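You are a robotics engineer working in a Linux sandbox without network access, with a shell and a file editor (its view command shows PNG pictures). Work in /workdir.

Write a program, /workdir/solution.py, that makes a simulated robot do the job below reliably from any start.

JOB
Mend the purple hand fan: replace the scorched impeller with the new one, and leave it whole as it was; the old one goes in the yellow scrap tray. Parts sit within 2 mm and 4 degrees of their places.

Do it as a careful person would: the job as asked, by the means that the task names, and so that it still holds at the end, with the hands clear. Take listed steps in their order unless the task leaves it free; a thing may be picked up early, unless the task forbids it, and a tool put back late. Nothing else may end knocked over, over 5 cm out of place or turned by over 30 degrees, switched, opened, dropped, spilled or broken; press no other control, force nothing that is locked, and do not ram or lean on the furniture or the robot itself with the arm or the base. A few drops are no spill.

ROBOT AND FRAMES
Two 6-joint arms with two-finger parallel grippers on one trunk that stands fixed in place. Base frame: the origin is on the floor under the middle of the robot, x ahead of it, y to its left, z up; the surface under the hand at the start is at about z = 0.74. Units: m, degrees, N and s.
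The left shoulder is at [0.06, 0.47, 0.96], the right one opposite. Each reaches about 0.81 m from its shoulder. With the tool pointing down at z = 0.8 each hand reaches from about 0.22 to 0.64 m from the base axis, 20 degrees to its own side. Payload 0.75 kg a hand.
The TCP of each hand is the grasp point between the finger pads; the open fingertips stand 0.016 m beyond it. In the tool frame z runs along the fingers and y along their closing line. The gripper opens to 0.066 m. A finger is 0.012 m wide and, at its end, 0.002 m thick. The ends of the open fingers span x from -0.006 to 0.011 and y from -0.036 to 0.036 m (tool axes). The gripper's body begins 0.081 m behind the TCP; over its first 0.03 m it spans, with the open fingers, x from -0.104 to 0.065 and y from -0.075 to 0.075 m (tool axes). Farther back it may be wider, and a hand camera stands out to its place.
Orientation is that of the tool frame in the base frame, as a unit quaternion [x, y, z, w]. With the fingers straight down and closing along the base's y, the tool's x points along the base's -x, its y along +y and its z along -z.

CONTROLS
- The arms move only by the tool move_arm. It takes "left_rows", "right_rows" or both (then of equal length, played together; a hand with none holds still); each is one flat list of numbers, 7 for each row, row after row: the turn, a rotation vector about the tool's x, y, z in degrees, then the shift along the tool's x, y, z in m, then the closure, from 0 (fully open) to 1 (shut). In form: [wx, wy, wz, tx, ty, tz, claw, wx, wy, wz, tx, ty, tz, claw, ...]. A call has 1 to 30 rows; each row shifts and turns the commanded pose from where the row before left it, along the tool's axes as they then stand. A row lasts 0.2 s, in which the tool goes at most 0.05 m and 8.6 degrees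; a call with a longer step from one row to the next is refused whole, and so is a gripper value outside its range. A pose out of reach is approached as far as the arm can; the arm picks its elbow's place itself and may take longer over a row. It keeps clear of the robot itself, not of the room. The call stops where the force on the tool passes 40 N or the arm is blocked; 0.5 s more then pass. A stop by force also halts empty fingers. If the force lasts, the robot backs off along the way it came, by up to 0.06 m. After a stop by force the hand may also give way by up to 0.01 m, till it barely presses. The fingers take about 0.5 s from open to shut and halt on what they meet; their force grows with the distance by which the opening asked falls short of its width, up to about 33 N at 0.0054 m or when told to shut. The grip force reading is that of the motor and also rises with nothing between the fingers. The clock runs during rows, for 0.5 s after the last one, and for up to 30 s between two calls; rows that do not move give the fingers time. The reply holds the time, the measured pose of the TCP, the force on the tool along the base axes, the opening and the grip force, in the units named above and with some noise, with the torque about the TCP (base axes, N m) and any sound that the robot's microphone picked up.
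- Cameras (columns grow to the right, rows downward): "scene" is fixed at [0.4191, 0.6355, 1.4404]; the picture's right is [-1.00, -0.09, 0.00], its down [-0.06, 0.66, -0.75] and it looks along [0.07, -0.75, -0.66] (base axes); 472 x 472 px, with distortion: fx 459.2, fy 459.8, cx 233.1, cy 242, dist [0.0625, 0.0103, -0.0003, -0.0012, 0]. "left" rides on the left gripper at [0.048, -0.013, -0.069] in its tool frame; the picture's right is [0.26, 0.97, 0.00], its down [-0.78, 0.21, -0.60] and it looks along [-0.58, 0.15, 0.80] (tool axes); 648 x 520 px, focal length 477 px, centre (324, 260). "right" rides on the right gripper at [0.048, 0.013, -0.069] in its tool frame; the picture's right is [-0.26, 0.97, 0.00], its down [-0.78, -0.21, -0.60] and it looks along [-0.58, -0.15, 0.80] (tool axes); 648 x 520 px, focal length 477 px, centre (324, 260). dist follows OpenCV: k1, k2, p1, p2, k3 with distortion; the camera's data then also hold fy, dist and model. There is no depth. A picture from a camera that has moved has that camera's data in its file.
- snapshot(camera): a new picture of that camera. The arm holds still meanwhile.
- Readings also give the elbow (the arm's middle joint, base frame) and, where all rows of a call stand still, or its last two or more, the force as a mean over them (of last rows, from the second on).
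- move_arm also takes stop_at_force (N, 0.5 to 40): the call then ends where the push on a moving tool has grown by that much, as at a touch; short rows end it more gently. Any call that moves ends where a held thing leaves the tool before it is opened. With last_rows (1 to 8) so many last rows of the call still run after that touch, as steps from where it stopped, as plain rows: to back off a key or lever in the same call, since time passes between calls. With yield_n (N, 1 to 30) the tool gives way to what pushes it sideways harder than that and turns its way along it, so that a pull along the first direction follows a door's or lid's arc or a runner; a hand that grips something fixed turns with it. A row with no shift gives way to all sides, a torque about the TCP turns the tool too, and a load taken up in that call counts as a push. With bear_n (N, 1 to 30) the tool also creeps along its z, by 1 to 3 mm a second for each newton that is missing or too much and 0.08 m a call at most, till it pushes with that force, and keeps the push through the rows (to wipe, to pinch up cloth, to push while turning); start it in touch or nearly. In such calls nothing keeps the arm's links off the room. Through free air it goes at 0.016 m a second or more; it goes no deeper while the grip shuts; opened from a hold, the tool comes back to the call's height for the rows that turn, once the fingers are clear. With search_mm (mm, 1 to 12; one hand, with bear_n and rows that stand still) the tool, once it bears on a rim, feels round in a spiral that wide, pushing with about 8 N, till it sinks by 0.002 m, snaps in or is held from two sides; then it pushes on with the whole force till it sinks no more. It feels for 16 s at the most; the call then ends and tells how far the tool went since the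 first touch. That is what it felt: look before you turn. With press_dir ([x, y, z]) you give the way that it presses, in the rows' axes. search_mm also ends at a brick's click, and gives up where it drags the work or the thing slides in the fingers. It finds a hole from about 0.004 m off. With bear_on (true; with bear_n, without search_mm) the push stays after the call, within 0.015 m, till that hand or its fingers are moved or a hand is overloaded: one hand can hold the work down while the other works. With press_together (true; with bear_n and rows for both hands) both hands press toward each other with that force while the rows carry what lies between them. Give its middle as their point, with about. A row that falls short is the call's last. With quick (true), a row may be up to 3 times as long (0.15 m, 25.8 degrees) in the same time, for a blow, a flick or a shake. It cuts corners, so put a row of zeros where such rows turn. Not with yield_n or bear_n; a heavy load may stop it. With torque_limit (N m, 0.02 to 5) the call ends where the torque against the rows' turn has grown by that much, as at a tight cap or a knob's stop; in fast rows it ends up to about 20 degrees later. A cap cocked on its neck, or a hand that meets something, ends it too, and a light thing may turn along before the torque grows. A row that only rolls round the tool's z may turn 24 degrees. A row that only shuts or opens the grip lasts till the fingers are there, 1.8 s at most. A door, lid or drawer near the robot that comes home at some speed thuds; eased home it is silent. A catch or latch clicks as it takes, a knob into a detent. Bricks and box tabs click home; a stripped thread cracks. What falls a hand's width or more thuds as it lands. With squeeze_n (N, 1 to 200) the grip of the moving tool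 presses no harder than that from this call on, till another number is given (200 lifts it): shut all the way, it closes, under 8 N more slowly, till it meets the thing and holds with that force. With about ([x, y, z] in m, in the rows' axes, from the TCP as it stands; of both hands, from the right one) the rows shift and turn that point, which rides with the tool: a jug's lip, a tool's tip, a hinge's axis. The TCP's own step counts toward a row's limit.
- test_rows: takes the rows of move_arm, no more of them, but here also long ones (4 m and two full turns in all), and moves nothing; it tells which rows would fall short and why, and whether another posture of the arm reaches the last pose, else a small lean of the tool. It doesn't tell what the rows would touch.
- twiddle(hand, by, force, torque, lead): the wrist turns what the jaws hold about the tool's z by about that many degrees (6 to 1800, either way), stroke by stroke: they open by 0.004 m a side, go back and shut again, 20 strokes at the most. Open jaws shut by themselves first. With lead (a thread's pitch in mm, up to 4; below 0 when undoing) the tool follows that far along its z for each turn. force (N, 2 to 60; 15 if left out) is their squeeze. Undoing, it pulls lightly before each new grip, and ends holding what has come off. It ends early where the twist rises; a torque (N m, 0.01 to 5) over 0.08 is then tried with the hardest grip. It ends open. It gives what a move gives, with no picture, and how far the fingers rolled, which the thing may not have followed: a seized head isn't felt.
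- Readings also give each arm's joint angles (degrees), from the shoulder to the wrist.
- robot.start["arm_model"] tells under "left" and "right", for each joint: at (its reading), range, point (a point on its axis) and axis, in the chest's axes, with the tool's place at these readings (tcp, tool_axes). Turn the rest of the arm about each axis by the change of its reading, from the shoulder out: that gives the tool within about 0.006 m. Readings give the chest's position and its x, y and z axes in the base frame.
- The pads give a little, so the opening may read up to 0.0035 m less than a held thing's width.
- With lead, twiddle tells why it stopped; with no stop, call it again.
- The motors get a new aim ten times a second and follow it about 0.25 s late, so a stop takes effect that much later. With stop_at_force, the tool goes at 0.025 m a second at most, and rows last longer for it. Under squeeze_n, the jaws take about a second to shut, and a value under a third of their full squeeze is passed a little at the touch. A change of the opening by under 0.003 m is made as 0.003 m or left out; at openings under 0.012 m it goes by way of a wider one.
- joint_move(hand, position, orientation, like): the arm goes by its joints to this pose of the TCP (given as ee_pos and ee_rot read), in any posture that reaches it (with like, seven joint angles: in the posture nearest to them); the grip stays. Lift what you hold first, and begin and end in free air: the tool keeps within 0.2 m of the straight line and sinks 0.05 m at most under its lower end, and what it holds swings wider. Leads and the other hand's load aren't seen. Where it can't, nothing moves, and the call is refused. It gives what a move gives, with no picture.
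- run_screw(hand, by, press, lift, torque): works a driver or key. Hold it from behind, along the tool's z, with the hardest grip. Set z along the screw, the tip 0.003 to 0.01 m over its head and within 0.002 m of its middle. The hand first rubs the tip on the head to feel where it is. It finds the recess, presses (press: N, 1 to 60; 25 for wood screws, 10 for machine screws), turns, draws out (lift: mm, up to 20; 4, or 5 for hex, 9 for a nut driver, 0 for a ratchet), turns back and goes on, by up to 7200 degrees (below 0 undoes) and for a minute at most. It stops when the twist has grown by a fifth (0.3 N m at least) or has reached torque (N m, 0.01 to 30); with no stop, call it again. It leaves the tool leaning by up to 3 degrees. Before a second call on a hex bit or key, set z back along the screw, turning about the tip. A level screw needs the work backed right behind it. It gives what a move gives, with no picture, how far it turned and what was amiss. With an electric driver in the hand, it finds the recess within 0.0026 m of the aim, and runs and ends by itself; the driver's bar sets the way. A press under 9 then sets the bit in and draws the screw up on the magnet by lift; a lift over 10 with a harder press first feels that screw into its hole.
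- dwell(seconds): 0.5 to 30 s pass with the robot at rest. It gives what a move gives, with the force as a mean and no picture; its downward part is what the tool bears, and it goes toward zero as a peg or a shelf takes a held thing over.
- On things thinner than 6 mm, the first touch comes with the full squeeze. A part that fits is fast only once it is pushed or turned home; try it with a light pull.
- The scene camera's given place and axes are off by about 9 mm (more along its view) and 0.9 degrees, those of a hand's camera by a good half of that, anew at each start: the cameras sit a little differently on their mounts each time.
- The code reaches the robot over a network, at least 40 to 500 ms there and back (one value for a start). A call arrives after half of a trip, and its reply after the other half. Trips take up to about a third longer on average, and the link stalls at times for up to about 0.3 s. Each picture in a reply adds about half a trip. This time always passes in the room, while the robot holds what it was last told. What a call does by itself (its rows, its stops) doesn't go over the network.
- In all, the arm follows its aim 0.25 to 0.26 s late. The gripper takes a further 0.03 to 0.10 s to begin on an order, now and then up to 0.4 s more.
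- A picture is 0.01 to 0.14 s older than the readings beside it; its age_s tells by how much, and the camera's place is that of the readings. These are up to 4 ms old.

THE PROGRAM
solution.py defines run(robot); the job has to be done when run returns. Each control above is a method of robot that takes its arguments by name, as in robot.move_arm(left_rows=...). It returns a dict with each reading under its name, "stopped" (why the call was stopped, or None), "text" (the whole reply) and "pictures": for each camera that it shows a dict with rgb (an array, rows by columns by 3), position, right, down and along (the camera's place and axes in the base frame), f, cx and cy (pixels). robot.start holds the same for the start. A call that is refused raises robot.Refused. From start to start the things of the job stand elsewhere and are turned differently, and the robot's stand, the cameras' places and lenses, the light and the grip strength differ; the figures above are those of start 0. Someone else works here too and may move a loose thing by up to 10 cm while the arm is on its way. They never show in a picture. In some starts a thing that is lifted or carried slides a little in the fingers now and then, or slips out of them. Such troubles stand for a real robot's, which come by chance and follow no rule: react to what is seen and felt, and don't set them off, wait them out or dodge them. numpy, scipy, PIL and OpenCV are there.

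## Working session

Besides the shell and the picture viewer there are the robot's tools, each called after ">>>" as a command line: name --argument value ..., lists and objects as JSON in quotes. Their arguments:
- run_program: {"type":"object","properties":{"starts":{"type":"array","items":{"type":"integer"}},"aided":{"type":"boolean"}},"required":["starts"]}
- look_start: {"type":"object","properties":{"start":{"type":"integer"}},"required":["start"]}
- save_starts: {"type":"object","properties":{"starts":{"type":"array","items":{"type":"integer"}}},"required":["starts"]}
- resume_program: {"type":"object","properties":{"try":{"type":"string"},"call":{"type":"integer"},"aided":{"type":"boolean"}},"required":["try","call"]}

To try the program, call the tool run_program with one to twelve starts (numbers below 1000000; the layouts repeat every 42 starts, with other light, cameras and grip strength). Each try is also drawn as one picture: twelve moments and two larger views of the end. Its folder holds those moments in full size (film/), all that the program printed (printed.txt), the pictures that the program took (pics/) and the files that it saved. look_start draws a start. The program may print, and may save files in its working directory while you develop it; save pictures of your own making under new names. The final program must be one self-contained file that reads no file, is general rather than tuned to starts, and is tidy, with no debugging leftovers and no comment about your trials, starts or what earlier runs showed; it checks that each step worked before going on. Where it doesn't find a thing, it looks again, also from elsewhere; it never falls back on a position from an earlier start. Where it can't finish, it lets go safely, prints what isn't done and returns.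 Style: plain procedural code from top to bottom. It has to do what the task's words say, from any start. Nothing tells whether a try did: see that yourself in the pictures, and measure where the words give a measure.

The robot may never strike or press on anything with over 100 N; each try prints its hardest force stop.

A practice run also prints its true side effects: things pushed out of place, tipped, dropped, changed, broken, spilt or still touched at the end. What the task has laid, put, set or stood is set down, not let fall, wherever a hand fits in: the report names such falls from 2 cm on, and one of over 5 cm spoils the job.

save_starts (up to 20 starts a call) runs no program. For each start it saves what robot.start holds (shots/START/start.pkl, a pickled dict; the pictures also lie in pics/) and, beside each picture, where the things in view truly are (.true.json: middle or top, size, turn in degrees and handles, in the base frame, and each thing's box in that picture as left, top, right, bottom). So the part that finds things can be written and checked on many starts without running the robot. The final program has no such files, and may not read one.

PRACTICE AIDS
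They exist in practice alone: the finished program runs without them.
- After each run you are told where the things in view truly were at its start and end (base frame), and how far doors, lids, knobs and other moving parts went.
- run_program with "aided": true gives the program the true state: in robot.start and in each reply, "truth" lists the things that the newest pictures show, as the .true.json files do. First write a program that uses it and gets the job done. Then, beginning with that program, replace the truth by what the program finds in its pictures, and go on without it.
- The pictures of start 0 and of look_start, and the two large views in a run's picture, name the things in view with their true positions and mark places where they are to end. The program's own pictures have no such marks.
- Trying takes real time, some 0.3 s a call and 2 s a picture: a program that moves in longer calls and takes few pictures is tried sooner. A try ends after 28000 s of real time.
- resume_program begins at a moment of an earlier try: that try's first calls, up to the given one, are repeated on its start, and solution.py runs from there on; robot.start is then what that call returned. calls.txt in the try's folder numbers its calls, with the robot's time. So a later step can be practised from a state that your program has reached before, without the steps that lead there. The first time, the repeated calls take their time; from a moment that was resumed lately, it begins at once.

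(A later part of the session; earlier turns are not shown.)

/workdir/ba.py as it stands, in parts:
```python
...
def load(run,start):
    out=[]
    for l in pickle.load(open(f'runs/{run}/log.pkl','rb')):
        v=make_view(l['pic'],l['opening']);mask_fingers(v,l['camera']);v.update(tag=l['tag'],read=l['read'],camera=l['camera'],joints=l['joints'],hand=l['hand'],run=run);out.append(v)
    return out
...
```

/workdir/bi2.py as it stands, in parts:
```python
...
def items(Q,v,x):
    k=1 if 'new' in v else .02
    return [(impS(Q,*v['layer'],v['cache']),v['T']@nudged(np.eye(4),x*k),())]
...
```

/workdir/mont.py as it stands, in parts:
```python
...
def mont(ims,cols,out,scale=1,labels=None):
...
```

>>> run_program --starts '[2]' --aided true

```text
start 2: the program crashed; ended at 190 s after 135 calls; force stops 0; side effects: none; picture: runs/012_start2/film.png
truly, at the start (base frame, m): air duct middle [0.405, 0.095, 0.792], turned -90.0 degrees; new impeller middle [0.25, 0.003, 0.747], turned -24.0 degrees; rear cup middle [0.405, 0.095, 0.796], turned -90.0 degrees; scorched impeller middle [0.405, 0.095, 0.791], turned -90.0 degrees; yellow scrap tray top [0.52, -0.055, 0.744], turned -90.0 degrees; rejected hand fan middle [0.405, 0.038, 0.768], turned -90.0 degrees; yellow scrap tray middle [0.52, -0.055, 0.752], turned -90.0 degrees; guide pillar middle [0.51, -0.377, 0.766], turned -90.0 degrees
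truly, at the end (base frame, m): air duct middle [0.514, 0.121, 0.753], turned -82.0 degrees; new impeller middle [0.25, 0.003, 0.747], turned -24.0 degrees; scorched impeller middle [0.463, 0.19, 0.747], turned -80.0 degrees; yellow scrap tray top [0.52, -0.055, 0.744], turned -90.0 degrees; rejected hand fan middle [0.405, 0.037, 0.768], turned -90.0 degrees; yellow scrap tray middle [0.52, -0.055, 0.752], turned -90.0 degrees; guide pillar middle [0.51, -0.377, 0.766], turned -90.0 degrees; guide pillar middle [0.51, -0.422, 0.766], turned -90.0 degrees; guide pillar middle [0.51, -0.467, 0.766], turned -90.0 degrees; pillar block middle [0.51, -0.445, 0.748], turned -90.0 degrees; guide pillar middle [0.51, -0.512, 0.766], turned -90.0 degrees; core insert middle [0.595, -0.43, 0.756], turned -90.0 degrees; core insert middle [0.595, -0.505, 0.756], turned -90.0 degrees
Traceback (most recent call last):
  File "solution.py", line 1276, in run
    grasp(job,L,name,HEADING+k*per,LEAN);del job['places'][name]
    ~~~~~^^^^^^^^^^^^^^^^^^^^^^^^^^^^^^^
  File "solution.py", line 1243, in g
    try: r=f(*a,**k)
           ~^^^^^^^^
  File "solution.py", line 1082, in grasp
    raise Trouble('the fingers are stopped on the way down to the %s' % name)
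<run_path>.Trouble: the fingers are stopped on the way down to the new impeller
```

```bash
cd /workdir && cat runs/012_start2/notes.txt | cut -c1-230
```

```text
* survey 
  * go_home  left
    > l c1 t2 tip [275.4 360.6 246.8] F [ 3.1 -3.1  1.5] w66.0   ["left joints allow a turn about the tool's z of: [200.0, -150.0]"]
  > r c2 t4 tip [ 243.2 -222.6  247.7] F [4.  4.4 1.6] w66.0   ["right joints allow a turn about the tool's z of: [140.0, -200.0]"]
  # s1 c3 cup(405 95 42 y0 t0) duct(405 95 39 y0 t0) old(405 95 44 y0 t0) new(250 3 0 y66 t0) fan(405 38 6 y0 t0) tray(520 -55 0 y0 t0)
  > r c4 t6 tip [243.3 -42.3 243.6] F [-3.1 -8.3 -2.1] w66.0   ["right joints allow a turn about the tool's z of: [120.0, -220.0]"]
  # s2 c5
  * go_home  right
    > r c6 t9 tip [ 274.5 -361.7  246.3] F [4.1 1.4 0.6] w66.0   ["right joints allow a turn about the tool's z of: [150.0, -200.0]"]
  > l c7 t11 tip [243.5 221.9 243. ] F [-3.2  3.5 -1.5] w66.0   ["left joints allow a turn about the tool's z of: [210.0, -140.0]"]
  # s3 c8
  > l c9 t13 tip [244.   41.1 243.5] F [-3.4  7.  -2.2] w66.0   ["left joints allow a turn about the tool's z of: [220.0, -120.0]"]
  # s4 c10
  * go_home  left
    > l c11 t17 tip [275.6 361.  246.3] F [ 2.5 -2.9  1.9] w66.0   ["left joints allow a turn about the tool's z of: [200.0, -150.0]"]
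  * anchor_fixture 
    > l c12 t20 tip [287.6  51.5 152.1] F [-3.6  5.6 -0.7] w66.0   ["left joints allow a turn about the tool's z of: [190.0, -150.0]"]
    # s5 c13
    = sight_fan True bias [-18.5 -11.4  -2.2   2.7  -3.1  -1.1] body [-0.5  0.1  0. ] off [-0.  -0.1 -0.   0.   0.  -0.1] [98 84 99] [84, 41, 92]
    > l c14 t22 tip [364.3 143.  155.6] F [ 4.6 -5.1 -1.3] w66.0   ["left joints allow a turn about the tool's z of: [170.0, -170.0]"]
    # s6 c15
    = sight_fan True bias [-24.4  -6.5  -2.9   3.3  -2.2  -1.1] body [-0.4  0.5  0.1] off [-0.  -0.   0.   0.1  0.  -0.1] [100 100  94] [71, 15, 113]
    > l c16 t24 tip [297.9 135.1 136.8] F [ 3.6 -5.2 -1.8] w66.0   ["left joints allow a turn about the tool's z of: [180.0, -160.0]"]
    # s7 c17
    = sight_fan True bias [-23.7  -8.9  -2.9   3.   -2.5  -1.5] body [-0.5  0.2  0.1] off [-0.   0.   0.   0.  -0.1 -0.1] [100  98  95] [62, 44, 136]
  = anchor_fixture [402.5  91.7   0. ] y-0.8 t0.0
  * go_home  left
    > l c18 t27 tip [276.5 359.2 245.8] F [ 3.8 -2.   0.5] w66.0   ["left joints allow a turn about the tool's z of: [200.0, -140.0]"]
  > r c19 t30 tip [331.6 -43.2 154.7] F [-2.8 -4.7 -0.5] w66.0   ["right joints allow a turn about the tool's z of: [160.0, -180.0]"]
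  # s8 c20
  = sight_fan True bias [-3.7 -6.3  1.  -1.2  0.3  2.1] body [-0.5  0.1  0. ] off [-0.  -0.  -0.1 -0.  -0.1  0. ] [99 82 99] [71, 36, 133]
  = match_thing s1 tray [532.2 -61.9  -6.5] y89.6 t0.4 0.96
  = match_thing s2 tray [520.9 -65.6   0.7] y88.7 t2.2 0.97
  = match_thing s4 tray [513.9 -66.7  -7.6] y86.8 t2.6 0.97
  = match_thing s2 new impeller [249.7  -2.1  -4.2] y13.8 t0.5 1.00
  = match_thing s4 new impeller [241.    4.2   0.2] y12.5 t0.5 1.00
* hold_fan 
  > r c21 t34 tip [328.6 -48.8 156. ] F [ 0.6 -1.2  1.2] w0.0 {'squeeze_n': 20}  ["right joints allow a turn about the tool's z of: [160.0, -180.0]"]
  > r c22 t38 tip [400.8  18.7  70.9] F [-0.3 -0.3  2.4] w0.0   ["right joints allow a turn about the tool's z of: [190.0, -150.0]"]
  > r c23 t38 tip [401.1  18.7  63.8] F [-2.8 -2.   3.2] w0.0   ["right joints allow a turn about the tool's z of: [200.0, -150.0]"]
  * lower right  0.012
    > r c24 t40 tip [402.1  19.2  54. ] F [-3.4 -3.8  3.6] w0.0   ["right joints allow a turn about the tool's z of: [200.0, -150.0]"]
    > r c25 t42 tip [402.1  18.9  50.3] F [-3.6 -4.7  2.9] w0.0   ["right joints allow a turn about the tool's z of: [200.0, -150.0]"]
    > r c26 t43 tip [402.4  19.3  50.5] F [-2.6 -3.4  3.1] w0.0   ["right joints allow a turn about the tool's z of: [200.0, -140.0]"]
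    > r c27 t45 tip [400.5  20.5  46.8] F [-3.9 -5.   3.6] w0.0   ["right joints allow a turn about the tool's z of: [200.0, -140.0]"]
    > r c28 t46 tip [401.4  20.8  46.3] F [-2.3 -1.7  2.7] w0.0   ["right joints allow a turn about the tool's z of: [200.0, -140.0]"]
    > r c29 t48 tip [402.   20.1  44.1] F [-4.  -2.7  5.3] w0.0   ["right joints allow a turn about the tool's z of: [200.0, -140.0]"]
    > r c30 t49 tip [402.6  20.6  44.3] F [-2.6 -2.2  5.8] w0.0   ["right joints allow a turn about the tool's z of: [200.0, -140.0]"]
  = lower -2.8
  > r c31 t52 tip [408.1  28.4  43.5] F [-5.8 -8.1 19. ] w0.0 {'bear_n': 18, 'bear_on': True}  ["right joints allow a turn about the tool's z of: [210.0, -140.0]"]
* pull_off  cup
  * grasp  left cup -0.785 0.262
    > l c32 t53 tip [275.  360.5 245.3] F [ 1.6 -0.2  0.1] w66.0   ["left joints allow a turn about the tool's z of: [200.0, -140.0]"]
    > l c33 t56 tip [401.4  93.   96.1] F [-3.1  3.8  1.2] w66.0   ["left joints allow a turn about the tool's z of: [180.0, -170.0]"]
    # s9 c34 cup(405 96 42 y0 t0) duct(405 96 39 y0 t0) old(405 96 44 y0 t0) fan(405 39 6 y0 t0)
    = sight_fan True bias [-2.5 -3.4 -2.8  3.2 -2.5 -4.7] body [0.  0.7 0. ] off [-0.   0.  -0.1  0.1  0.1  0. ] [95 71 93] [19, 17, 117]
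    > l c35 t57 tip [402.2  93.   81. ] F [ 0.8 -1.   2.9] w66.0   ["left joints allow a turn about the tool's z of: [170.0, -170.0]"]
    # s10 c36
    = sight_fan True bias [-3.  -3.2 -2.5  3.3 -2.3 -4.7] body [0.1 0.6 0.1] off [ 0.  0. -0.  0. -0.  0.] [100  78  94] [19, 21, 133]
    > l c37 t59 tip [403.3  92.3  80.9] F [ 1.1 -1.   1.4] w66.0   ["left joints allow a turn about the tool's z of: [180.0, -170.0]"]
    # s11 c38
    = sight_fan True bias [-3.4 -3.6 -2.7  3.2 -2.2 -4.7] body [0.1 0.5 0.1] off [ 0.   0.  -0.   0.   0.   0.1] [100  77  94] [18, 20, 130]
    > l c39 t61 tip [400.8  93.   48.6] F [-1.3  0.4  1.9] w66.0   ["left joints allow a turn about the tool's z of: [180.0, -170.0]"]
    > l c40 t63 tip [402.   93.   48.7] F [-1.2  0.8  0.9] w66.0   ["left joints allow a turn about the tool's z of: [180.0, -170.0]"]
    > l c41 t64 tip [402.1  92.8  48.9] F [ 0. -1.  0.] w66.0   ["left joints allow a turn about the tool's z of: [180.0, -170.0]"]
    > l c42 t65 tip [402.3  92.9  49. ] F [-0.2  0.2  0.4] w59.2 {'squeeze_n': 20}  ["left joints allow a turn about the tool's z of: [180.0, -170.0]"]
  > l c43 t66 tip [403.6  92.2  54.1] F [ 2.3 -2.4 -3. ] w59.2   ["left joints allow a turn about the tool's z of: [180.0, -170.0]", 'heard: pop']
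  > l c44 t68 tip [402.4  92.6  57.4] F [ 0.3 -0.3 -3.7] w59.2   ["left joints allow a turn about the tool's z of: [180.0, -170.0]"]
  > l c45 t70 tip [402.2  92.5  79.3] F [-0.8 -1.1 -3.3] w59.2   ["left joints allow a turn about the tool's z of: [180.0, -170.0]"]
# s12 c46 cup(406 96 72 y0 t0)
= sight_held True in hand [ 4.5  0.1 23.1]; world [402.7  92.3  72. ] y-0.4 t0.3
= sight_fan True bias [-3.  -4.  -2.8  3.3 -2.3 -4.8] body [0.  0.6 0. ] off [-0.  0.  0.  0. -0. -0.] [100  86  83] [18, 30, 10]
= free_spot [290.  90.   0.] y-13.5 t0.0
* set_down  left 
  > l c47 t72 tip [402.8  92.4  85.4] F [ 0.7 -0.8 -3.3] w59.2   ["left joints allow a turn about the tool's z of: [180.0, -170.0]"]
  > l c48 t74 tip [289.3  91.2  86.5] F [ 3.4 -4.5 -2.3] w59.2   ["left joints allow a turn about the tool's z of: [170.0, -170.0]"]
  > l c49 t76 tip [289.7  91.9  21.7] F [-0.1  0.3  2.7] w59.2   ["left joints allow a turn about the tool's z of: [170.0, -180.0]"]
  * lower left 
    > l c50 t77 tip [290.1  90.9  13.7] F [ 0.6 -1.1  2.7] w59.2   ["left joints allow a turn about the tool's z of: [170.0, -180.0]"]
    > l c51 t78 tip [289.5  91.   10.9] F [-1.6  1.4  2.1] w59.2   ["left joints allow a turn about the tool's z of: [170.0, -180.0]"]
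    > l c52 t80 tip [288.2  90.5   8.3] F [-2.4  2.7  1.1] w59.2   ["left joints allow a turn about the tool's z of: [170.0, -180.0]"]
    > l c53 t81 tip [290.2  90.4   7.5] F [-1.7  3.1  2.2] w59.2   ["left joints allow a turn about the tool's z of: [170.0, -180.0]"]
    > l c54 t82 tip [291.5  89.    7.6] F [-0.3  0.9  5.3] w59.2   ["left joints allow a turn about the tool's z of: [170.0, -180.0]"]
    > l c55 t84 tip [291.7  89.1   7.1] F [-1.8  1.2  8.6] w59.2   ["left joints allow a turn about the tool's z of: [170.0, -180.0]"]
  = lower -0.2
  * let_go left 0.0395
    > l c56 t85 tip [290.2  91.    1.8] F [0.3 0.4 2.2] w66.0   ["left joints allow a turn about the tool's z of: [170.0, -180.0]"]
    > l c57 t89 tip [291.7  88.9  48.8] F [-0.8 -0.2 -3.8] w66.0   ["left joints allow a turn about the tool's z of: [170.0, -170.0]"]
  # s13 c58 cup(293 93 0 y-14 t0)
  = match_thing s13 cup [290.9  89.7   0.1] y-13.7 t0.9 0.96
* pull_off  duct
  * grasp  left duct -0.785 0.262
    > l c59 t90 tip [292.   88.6  49.2] F [ 0.3 -0.7 -4. ] w62.0   ["left joints allow a turn about the tool's z of: [170.0, -170.0]"]
    > l c60 t92 tip [293.7  89.6  81.2] F [-1.  -0.6 -3.8] w62.0   ["left joints allow a turn about the tool's z of: [170.0, -170.0]"]
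    > l c61 t93 tip [402.8  93.8  91.7] F [-5.3  4.6  0.8] w62.0   ["left joints allow a turn about the tool's z of: [180.0, -170.0]"]
    # s14 c62
    = sight_fan True bias [-2.7 -3.8 -2.8  3.4 -2.3 -4.7] body [-0.2  0.6  0.1] off [ 0.  -0.   0.1  0.1 -0.  -0. ] [94 79 83] [17, 31, 70]
    > l c63 t95 tip [402.9  93.6  76.6] F [ 0.2 -0.9  2.6] w62.0   ["left joints allow a turn about the tool's z of: [180.0, -170.0]"]
    # s15 c64
    = sight_fan True bias [-3.3 -3.4 -2.9  3.3 -2.3 -4.8] body [-0.2  0.7  0.2] off [-0.   0.   0.1 -0.  -0.1 -0. ] [100  88  88] [20, 44, 82]
    > l c65 t96 tip [401.9  92.3  76.1] F [-2.5  2.4  1.3] w62.0   ["left joints allow a turn about the tool's z of: [180.0, -170.0]"]
    # s16 c66
    = sight_fan True bias [-3.1 -3.6 -2.6  3.3 -2.3 -4.8] body [-0.2  0.7  0.2] off [-0.  -0.   0.1 -0.  -0.1 -0. ] [100  82  87] [19, 41, 81]
    > l c67 t99 tip [400.9  92.8  48.6] F [ 1.2 -0.5  1.7] w62.0   ["left joints allow a turn about the tool's z of: [180.0, -170.0]"]
    > l c68 t100 tip [400.   93.7  46.5] F [-3.4  1.1  2.3] w62.0   ["left joints allow a turn about the tool's z of: [180.0, -170.0]"]
    > l c69 t101 tip [401.1  93.3  47.3] F [-1.5  0.3 -2.3] w62.0   ["left joints allow a turn about the tool's z of: [170.0, -170.0]"]
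    > l c70 t102 tip [403.   91.3  50.7] F [ 0.5 -1.1 -3.5] w62.0   ["left joints allow a turn about the tool's z of: [170.0, -170.0]"]
    > l c71 t103 tip [403.6  90.8  51. ] F [ 1.2 -2.4 -0.7] w62.0   ["left joints allow a turn about the tool's z of: [180.0, -170.0]"]
    > l c72 t104 tip [403.1  93.1  49.3] F [ 2.1 -2.1 -0.5] w62.0   ["left joints allow a turn about the tool's z of: [180.0, -170.0]"]
    > l c73 t105 tip [403.   92.9  49.3] F [ 0.2 -2.4  1.4] w47.3 {'squeeze_n': 14}  ["left joints allow a turn about the tool's z of: [180.0, -170.0]"]
  > l c74 t107 tip [403.3  92.3  54.5] F [ 3.1 -4.  -3.2] w47.3   ["left joints allow a turn about the tool's z of: [180.0, -170.0]"]
  > l c75 t108 tip [402.9  93.   57.8] F [ 0.   0.  -3.2] w47.3   ["left joints allow a turn about the tool's z of: [180.0, -170.0]"]
  > l c76 t111 tip [403.8  93.5  83.3] F [ 0.6  0.4 -3.3] w47.3   ["left joints allow a turn about the tool's z of: [180.0, -170.0]"]
# s17 c77 duct(407 97 72 y0 t0)
= sight_held True in hand [ 5.6 -0.1 25.7]; world [403.9  93.3  73.3] y-0.7 t0.5
= sight_fan True bias [-3.3 -3.7 -2.6  3.2 -2.4 -4.8] body [-0.2  0.8  0.1] off [-0.1  0.   0.   0.  -0.  -0.1] [100  90  78] [17, 55, 21]
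= free_spot [510. 120.   0.] y7.1 t0.0
* set_down  left 
  > l c78 t113 tip [511.  123.   78.5] F [-6.5  4.6  1.5] w47.3   ["left joints allow a turn about the tool's z of: [170.0, -170.0]"]
  > l c79 t115 tip [508.9 119.9  24.3] F [ 2.1 -1.4  1.5] w47.3   ["left joints allow a turn about the tool's z of: [170.0, -170.0]"]
  * lower left 
    > l c80 t117 tip [507.8 120.8  13.1] F [-2.4  1.2  2. ] w47.3   ["left joints allow a turn about the tool's z of: [170.0, -170.0]"]
    > l c81 t118 tip [510.4 120.1  12.9] F [ 2.8 -2.5 -0.7] w47.3   ["left joints allow a turn about the tool's z of: [170.0, -170.0]"]
    > l c82 t119 tip [509.2 121.1  10.4] F [-2.7  2.2  1.9] w47.3   ["left joints allow a turn about the tool's z of: [170.0, -170.0]"]
    > l c83 t120 tip [510.3 120.1  10. ] F [-1.7  2.5  4.4] w47.3   ["left joints allow a turn about the tool's z of: [170.0, -170.0]"]
    > l c84 t122 tip [511.1 119.3   9.9] F [-6.4  5.1  4. ] w47.3   ["left joints allow a turn about the tool's z of: [170.0, -170.0]"]
    > l c85 t123 tip [512.  118.4  10. ] F [-1.5  0.9  8.3] w47.3   ["left joints allow a turn about the tool's z of: [170.0, -170.0]"]
  = lower -0.0
  * let_go left 0.036
    > l c86 t125 tip [509.9 118.8   3.8] F [ 0.9 -1.   1.5] w62.2   ["left joints allow a turn about the tool's z of: [170.0, -170.0]"]
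    > l c87 t128 tip [512.3 118.1  43.1] F [ 0.7 -0.2 -2.5] w62.2   ["left joints allow a turn about the tool's z of: [170.0, -170.0]"]
  # s18 c88 duct(514 121 0 y8 t0)
  = match_thing s18 duct [512.3 117.8  -0. ] y13.8 t1.0 0.89
* pull_off  old impeller
  * grasp  left old impeller -0.785 0.262
    > l c89 t130 tip [513.3 118.6  45.6] F [-1.1  1.2 -2.2] w49.5   ["left joints allow a turn about the tool's z of: [170.0, -170.0]"]
    > l c90 t131 tip [514.  117.1  71. ] F [ 1.1 -0.8 -3.6] w49.5   ["left joints allow a turn about the tool's z of: [170.0, -170.0]"]
    > l c91 t133 tip [402.7  92.7  85.4] F [ 4.8 -4.3 -2.9] w49.5   ["left joints allow a turn about the tool's z of: [180.0, -170.0]"]
    # s19 c92
    = sight_fan True bias [-3.2 -3.6 -3.   3.2 -2.4 -4.7] body [-0.2  0.8  0.1] off [-0.   0.   0.1 -0.1 -0.2  0. ] [100  94  88] [21, 73, 71]
    > l c93 t134 tip [402.9  93.1  69. ] F [1.  0.6 2.1] w49.5   ["left joints allow a turn about the tool's z of: [180.0, -170.0]"]
    # s20 c94
    = sight_fan True bias [-3.6 -3.6 -2.9  3.1 -2.3 -4.8] body [-0.2  0.8  0.2] off [-0.1  0.   0.1 -0.  -0.2 -0. ] [100  91  85] [22, 79, 68]
    > l c95 t136 tip [401.9  93.7  46.5] F [0.9 0.  2.2] w49.5   ["left joints allow a turn about the tool's z of: [180.0, -170.0]"]
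    > l c96 t138 tip [400.   93.3  44.7] F [-3.8  4.3  0.8] w49.5   ["left joints allow a turn about the tool's z of: [180.0, -170.0]"]
    > l c97 t139 tip [402.8  91.8  47.3] F [-2.5  2.9 -1.1] w49.5   ["left joints allow a turn about the tool's z of: [180.0, -170.0]"]
    > l c98 t140 tip [402.9  91.7  47.4] F [ 2.  -1.9 -1.9] w49.5   ["left joints allow a turn about the tool's z of: [180.0, -170.0]"]
    > l c99 t141 tip [403.   91.9  47.4] F [ 5.2 -4.1 -2.8] w49.5   ["left joints allow a turn about the tool's z of: [180.0, -170.0]"]
    > l c100 t142 tip [402.5  92.9  46.6] F [ 3.8 -2.9 -2.2] w49.5   ["left joints allow a turn about the tool's z of: [180.0, -170.0]"]
    > l c101 t143 tip [402.2  92.7  46.7] F [ 4.8 -4.4 -0.7] w35.0 {'squeeze_n': 20}  ["left joints allow a turn about the tool's z of: [180.0, -170.0]"]
  > l c102 t145 tip [401.8  93.1  49.6] F [ 2.1 -1.6 -4.4] w35.0   ["left joints allow a turn about the tool's z of: [180.0, -170.0]", 'heard: pop']
  > l c103 t146 tip [402.9  92.2  53.7] F [ 0.2 -1.1 -3.5] w35.0   ["left joints allow a turn about the tool's z of: [180.0, -170.0]"]
  > l c104 t149 tip [402.8  92.1  74.8] F [ 0.5  0.5 -3.2] w35.0   ["left joints allow a turn about the tool's z of: [180.0, -170.0]"]
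# s21 c105 old(406 95 72 y0 t0)
= sight_held True in hand [ 3.9  0.  18.4]; world [402.7  92.2  72.2] y-0.6 t0.2
= sight_fan True bias [-3.4 -3.7 -2.7  3.1 -2.4 -4.8] body [-0.3  0.8  0.2] off [0. 0. 0. 0. 0. 0.] [100  94] [19, 77]
= free_spot [460. 190.   0.] y10.0 t0.0
* set_down  left 
  > l c106 t151 tip [460.1 189.4  70.8] F [ 5.5 -3.9 -2.1] w35.0   ["left joints allow a turn about the tool's z of: [170.0, -170.0]"]
  > l c107 t153 tip [458.3 190.2  16.7] F [ 0.5 -0.2  2.2] w35.0   ["left joints allow a turn about the tool's z of: [170.0, -170.0]"]
  * lower left 
    > l c108 t154 tip [459.1 190.3   7.5] F [-2.5 -0.1  2. ] w35.0   ["left joints allow a turn about the tool's z of: [170.0, -170.0]"]
    > l c109 t156 tip [459.7 191.9   4.8] F [-4.3  4.3  1.7] w35.0   ["left joints allow a turn about the tool's z of: [170.0, -170.0]"]
    > l c110 t157 tip [460.7 190.7   4.3] F [-3.8  2.7  2. ] w35.0   ["left joints allow a turn about the tool's z of: [170.0, -170.0]"]
    > l c111 t158 tip [461.3 189.3   3.1] F [-2.4  0.7  3. ] w35.0   ["left joints allow a turn about the tool's z of: [170.0, -170.0]"]
    > l c112 t160 tip [461.6 188.4   2.5] F [-0.6  0.7  5.8] w35.0   ["left joints allow a turn about the tool's z of: [170.0, -170.0]"]
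  = lower -0.1
  * let_go left 0.031
    > l c113 t161 tip [460.9 188.3   1. ] F [-0.5  0.1  5.6] w50.0   ["left joints allow a turn about the tool's z of: [170.0, -170.0]"]
    > l c114 t164 tip [460.4 188.4  32.4] F [ 0.1  1.1 -3.8] w50.0   ["left joints allow a turn about the tool's z of: [170.0, -170.0]"]
  # s22 c115 old(463 190 0 y10 t0)
  = match_thing s22 old impeller [461.5 188.1  -0.1] y9.6 t0.9 0.95
* release_fan 
  > r c116 t166 tip [401.6  20.7  48.1] F [ 3.7  4.5 -5.5] w0.0   ["right joints allow a turn about the tool's z of: [200.0, -150.0]"]
  > r c117 t167 tip [402.1  29.6  71.3] F [0.3 2.9 4.2] w64.5   ["right joints allow a turn about the tool's z of: [200.0, -150.0]"]
* go_home  right
  > r c118 t169 tip [399.9  25.9  71.6] F [ 3.5  5.8 -0.6] w64.8   ["right joints allow a turn about the tool's z of: [190.0, -150.0]"]
  > r c119 t172 tip [ 274.4 -359.9  238.3] F [3.7 2.6 0.8] w65.5   ["right joints allow a turn about the tool's z of: [140.0, -200.0]"]
> l c120 t173 tip [460.8 187.8  69.3] F [-0.3  0.4 -3.3] w50.0   ["left joints allow a turn about the tool's z of: [170.0, -170.0]"]
> l c121 t175 tip [401.3  92.3  75.3] F [-4.7  4.4  1.2] w50.0   ["left joints allow a turn about the tool's z of: [180.0, -170.0]"]
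# s23 c122 fan(405 37 6 y0 t0)
= sight_fan True bias [-2.8 -3.3 -2.9  3.1 -2.2 -4.8] body [-0.2 -0.7 -0.3] off [0. 0. 0. 0. 0. 0.] [100  91] [22, 105]
> l c123 t177 tip [353.3 102.7  72. ] F [ 3.5 -4.7 -2.9] w50.0   ["left joints allow a turn about the tool's z of: [240.0, -110.0]"]
# s24 c124
= sight_fan True bias [-1.7 -5.5 -0.3  2.9 -2.2 -5.1] body [-0.2 -0.8 -0.2] off [0. 0. 0. 0. 0. 0.] [98 89] [63, 109]
> l c125 t179 tip [404.7  82.3  83.1] F [-7.5  6.4  0.6] w50.0   ["left joints allow a turn about the tool's z of: [210.0, -140.0]"]
# s25 c126
= sight_fan True bias [-0.7 -1.5 -3.1  3.4 -2.2 -4. ] body [-0.2 -1.  -0.2] off [0. 0. 0. 0. 0. 0.] [100  94] [31, 110]
> l c127 t182 tip [403.5  92.2  75.5] F [ 5.2 -5.3 -2.2] w50.0   ["left joints allow a turn about the tool's z of: [180.0, -170.0]"]
# s26 c128
= sight_fan True bias [-3.2 -3.3 -2.9  3.2 -2.3 -4.8] body [-0.1 -0.8 -0.4] off [0. 0. 0. 0. 0. 0.] [100  94] [22, 110]
* grasp  left new impeller -1.68 0.262
  > l c129 t183 tip [400.8  90.5  75.8] F [ 4.7 -5.  -2.4] w50.0   ["left joints allow a turn about the tool's z of: [180.0, -170.0]"]
  > l c130 t185 tip [251.2  -1.2  66.9] F [-2.9  5.2  0.8] w50.0   ["left joints allow a turn about the tool's z of: [150.0, -190.0]"]
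  > l c131 t186 tip [249.6  -1.2  35.4] F [ 0.9 -0.8  2.4] w50.0   ["left joints allow a turn about the tool's z of: [150.0, -190.0]"]
  # s27 c132
  = match_thing s27 new impeller [246.9  -2.1   2.2] y14.1 t0.9 0.97
  > l c133 t188 tip [247.9  -1.2  27. ] F [ 2.  -1.   2.1] w50.0   ["left joints allow a turn about the tool's z of: [150.0, -190.0]"]
  # s28 c134
  = match_thing s28 new impeller [247.3  -2.3   2.1] y14.3 t0.9 0.96
  > l c135 t190 tip [246.3  -1.    9.8] F [-2.  10.9 13.4] w50.0   ["left joints allow a turn about the tool's z of: [0.0, -130.0]"]
  !! Trouble the fingers are stopped on the way down to the new impeller
```

View /workdir/runs/012_start2/film.png

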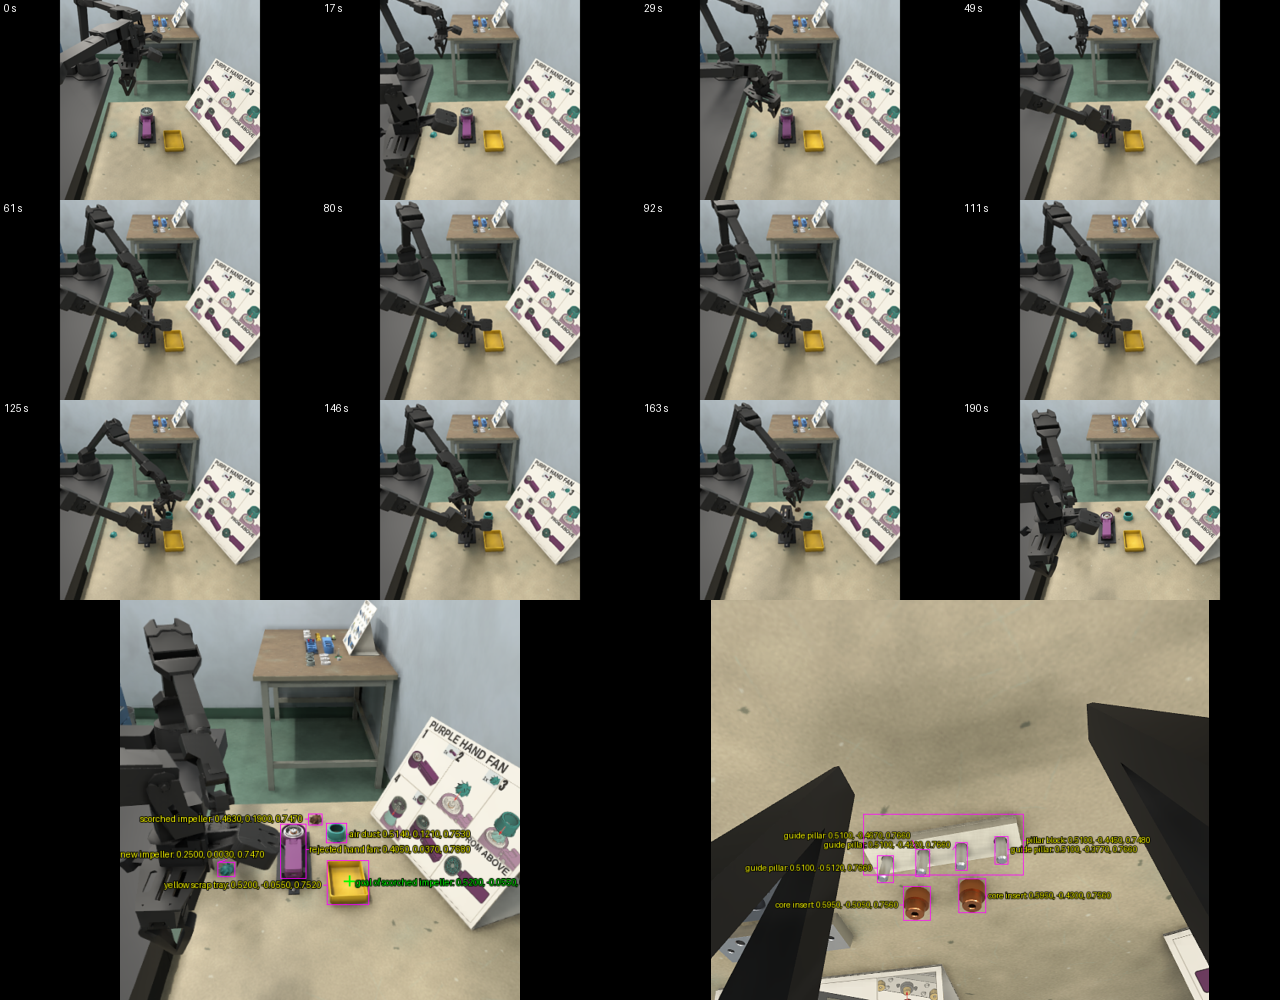

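```bash
cd /workdir && ls runs/012_start2 runs/012_start2/film | head -70; tail -5 runs/012_start2/calls.txt | cut -c1-400; cat mont.py; cat dev.py
```

```text
runs/012_start2:
calls.txt
film
film.png
log.pkl
notes.txt
pics
printed.txt
s001.png
s002.png
s003.png
s004.png
s005.png
s006.png
s007.png
s008.png
s009.png
s010.png
s011.png
s012.png
s013.png
s014.png
s015.png
s016.png
s017.png
s018.png
s019.png
s020.png
s021.png
s022.png
s023.png
s024.png
s025.png
s026.png
s027.png
s028.png
solution.py

runs/012_start2/film:
00_0s.png
01_17s.png
02_29s.png
03_49s.png
04_61s.png
05_80s.png
06_92s.png
07_111s.png
08_125s.png
09_146s.png
10_163s.png
11_190s.png
131 186.5 s move_arm
132 186.7 s snapshot
133 187.9 s move_arm
134 188.0 s snapshot
135 190.3 s move_arm
import sys,cv2,numpy as np
def mont(ims,cols,out,scale=1,labels=None):
    h=max(i.shape[0] for i in ims);w=max(i.shape[1] for i in ims)
    rows=(len(ims)+cols-1)//cols
    M=np.zeros((rows*h,cols*w,3),np.uint8)
    for k,i in enumerate(ims):
        i=i.copy()
        if labels: cv2.putText(i,str(labels[k]),(5,20),0,0.7,(0,0,255),2)
        M[k//cols*h:k//cols*h+i.shape[0],k%cols*w:k%cols*w+i.shape[1]]=i
    if scale!=1: M=cv2.resize(M,None,fx=scale,fy=scale,interpolation=cv2.INTER_AREA if scale<1 else cv2.INTER_CUBIC)
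    cv2.imwrite(out,M)
import glob,pickle,sys
for f in sorted(glob.glob('/workdir/src/[a-y]_*.py')): exec(compile(open(f).read(),f,'exec'))
from mont import mont
np.set_printoptions(precision=2,suppress=True,linewidth=170)
def draw(view,items,scale=1,gamma=.7,reach=2,rot=True):
    im=(255*(view['rgb'][...,::-1]/255)**gamma).astype('u1').copy()
    im=cv2.resize(im,None,fx=scale,fy=scale,interpolation=cv2.INTER_CUBIC)
    for shape,pose,solids in items:
        t,u,n=outline(view,shape,pose,solids)
        if not len(t): continue
        o,c=nearest_steps(view,t[:,6].astype(int),u,n,reach)
        for p,nn,oo,cc in zip(u,n,o,c):
            q=(p+.5)*scale-.5
            col=(0,255,0) if abs(oo)<1 and cc>.2 else (0,0,255)
            cv2.circle(im,(int(q[0]*16),int(q[1]*16)),16,col,-1,cv2.LINE_AA,4)
    return cv2.rotate(im,cv2.ROTATE_180) if rot else im
class Rob: pass
def fake(start):
    r=Rob();r.start=pickle.load(open(f'/workdir/shots/{start%42}/start.pkl','rb'));return {h:make_arm(r,h) for h in('left','right')}
def survey_data(s,run='011'):
    L=pickle.load(open(f'/workdir/runs/{run}_start{s}/log.pkl','rb'));A=fake(s)
    T={t['name']:t for l in L for t in l['truth'] if 'centre' in t}
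    for h,a in A.items(): assert calibrate_camera(a,[l['pic'] for l in L if l['hand']==h][:2]+[a['robot'].start['pictures'][h]])
    V=[view_of(A[l['hand']],l['pic'],l['read']) for l in L]
    for h,a in A.items(): a['table']=table_colour([v for v in V[:4] if v['arm'] is a])
    return A,V,T
def fan_items(job,v,r,top):
    fx=inverse(nudged(v['read'],r['bias'])@v['arm']['camera'])@job['fixture']
    return fan_outlines(v,fx,fx@r['body'],top,r['offset'])
```

```bash
cd /workdir && cat > vw.py <<'EOF'
#!/usr/bin/env python3
"""vw.py RUN n n n ... [-c cols] [-s scale] [-z x0,y0,x1,y1] [-r raw]: hand pictures (upright) with last fits"""
import sys,glob,pickle,cv2,numpy as np
from mont import mont
a=sys.argv[1:];opt={}
for k in('-c','-s','-z','-r'):
    if k in a: i=a.index(k);opt[k]=a[i+1];del a[i:i+2]
d=glob.glob('/workdir/runs/%s*'%a[0])[0]
try: L=pickle.load(open(d+'/log.pkl','rb'))
except Exception: L=None
ims=[];sc=float(opt.get('-s',1))
for n in a[1:]:
    if n[0]=='f':
        im=cv2.imread(sorted(glob.glob(d+'/film/*'))[int(n[1:])]);ims.append(cv2.resize(im,None,fx=sc,fy=sc,interpolation=cv2.INTER_CUBIC));continue
    n=int(n);im=cv2.imread(d+'/s%03d.png'%n);im=(255*(im/255)**.7).astype('u1')
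    im=cv2.resize(im,None,fx=sc,fy=sc,interpolation=cv2.INTER_CUBIC if sc>1 else cv2.INTER_AREA)
    if L and '-r' not in opt:
        best={}
        for name,p in L[n-1]['fits']:
            if name not in best or p[:,2].sum()>=best[name][:,2].sum(): best[name]=p
        for p in best.values():
            for u,v,m in p: cv2.circle(im,(int(((u+.5)*sc-.5)*16),int(((v+.5)*sc-.5)*16)),18,(0,255,0) if m else (0,0,255),-1,cv2.LINE_AA,4)
    im=cv2.rotate(im,cv2.ROTATE_180)
    if '-z' in opt:
        x0,y0,x1,y1=[int(float(q)*sc) for q in opt['-z'].split(',')];im=im[y0:y1,x0:x1]
    ims.append(im)
mont(ims,int(opt.get('-c',min(len(ims),2))),'/workdir/v/o.png',labels=a[1:])
EOF
python3 vw.py 012 23 24 25 28 f11 21 -c 3 -s 0.8
```

```text
(no output)
```

View /workdir/v/o.png

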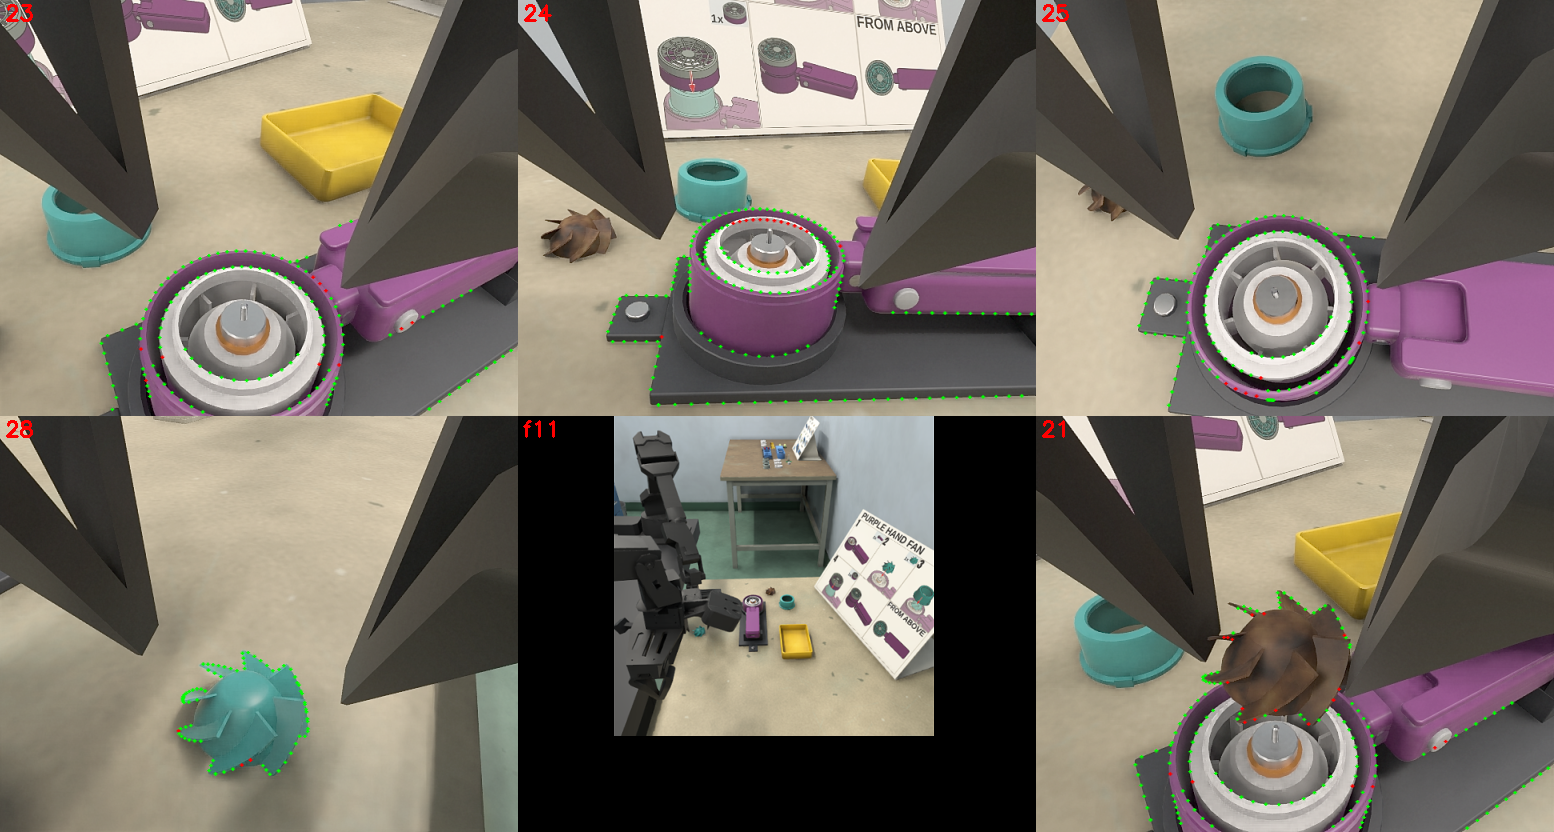

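```bash
cd /workdir && python3 vw.py 012 f11 f0 -c 2 -s 2 && cp v/o.png v/o1.png && python3 vw.py 012 1 2 3 4 27 28 -c 3 -s 0.8 -r 1; python3 -c "
import pickle
s=pickle.load(open('shots/2/start.pkl','rb'))
print(s['arm_model']['left'])
p=s['pictures']['scene'];print({k:v for k,v in p.items() if k!='rgb'})
"
```

```text
{'at': [41.38, 10.86, 0.0, 84.17, 0.04, 86.2, 41.18], 'range': [[-175.0, 175.0], [-104.0, 70.0], [0.0, 0.0], [2.0, 178.0], [-175.0, 175.0], [-105.0, 126.0], [-175.0, 175.0]], 'point': [[0.06, 0.47, -0.048], [0.06, 0.47, 0.0], [0.06, 0.47, 0.0], [0.1463, 0.394, 0.2834], [0.2958, 0.2623, 0.2659], [0.3705, 0.1964, 0.2571], [0.3688, 0.1978, 0.1524]], 'axis': [[0.0, 0.0, -1.0], [0.6611, 0.7503, 0.0], [0.0, 0.0, 0.0], [0.6611, 0.7503, 0.0], [-0.7475, 0.6585, 0.0876], [0.661, 0.7504, -0.0007], [0.0165, -0.0136, 0.9998]], 'slides': [False, False, False, False, False, False, False], 'tcp': [0.3673, 0.1991, 0.0574], 'tool_axes': [[-0.9999, 0.0026, 0.0157], [0.0028, 0.9999, 0.0136], [-0.0157, 0.0136, -0.9998]]}
{'position': array([ 0.4241, -0.6933,  1.382 ]), 'right': array([ 0.9992, -0.0393,  0.    ]), 'down': array([-0.0221, -0.5605, -0.8279]), 'along': array([ 0.0326,  0.8272, -0.5609]), 'f': 474.1, 'cx': 233.1, 'cy': 242.0, 'fy': 474.6, 'dist': array([ 0.0625,  0.0103, -0.0003, -0.0012,  0.    ]), 'model': 'radial', 'age_s': 0.038}
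```

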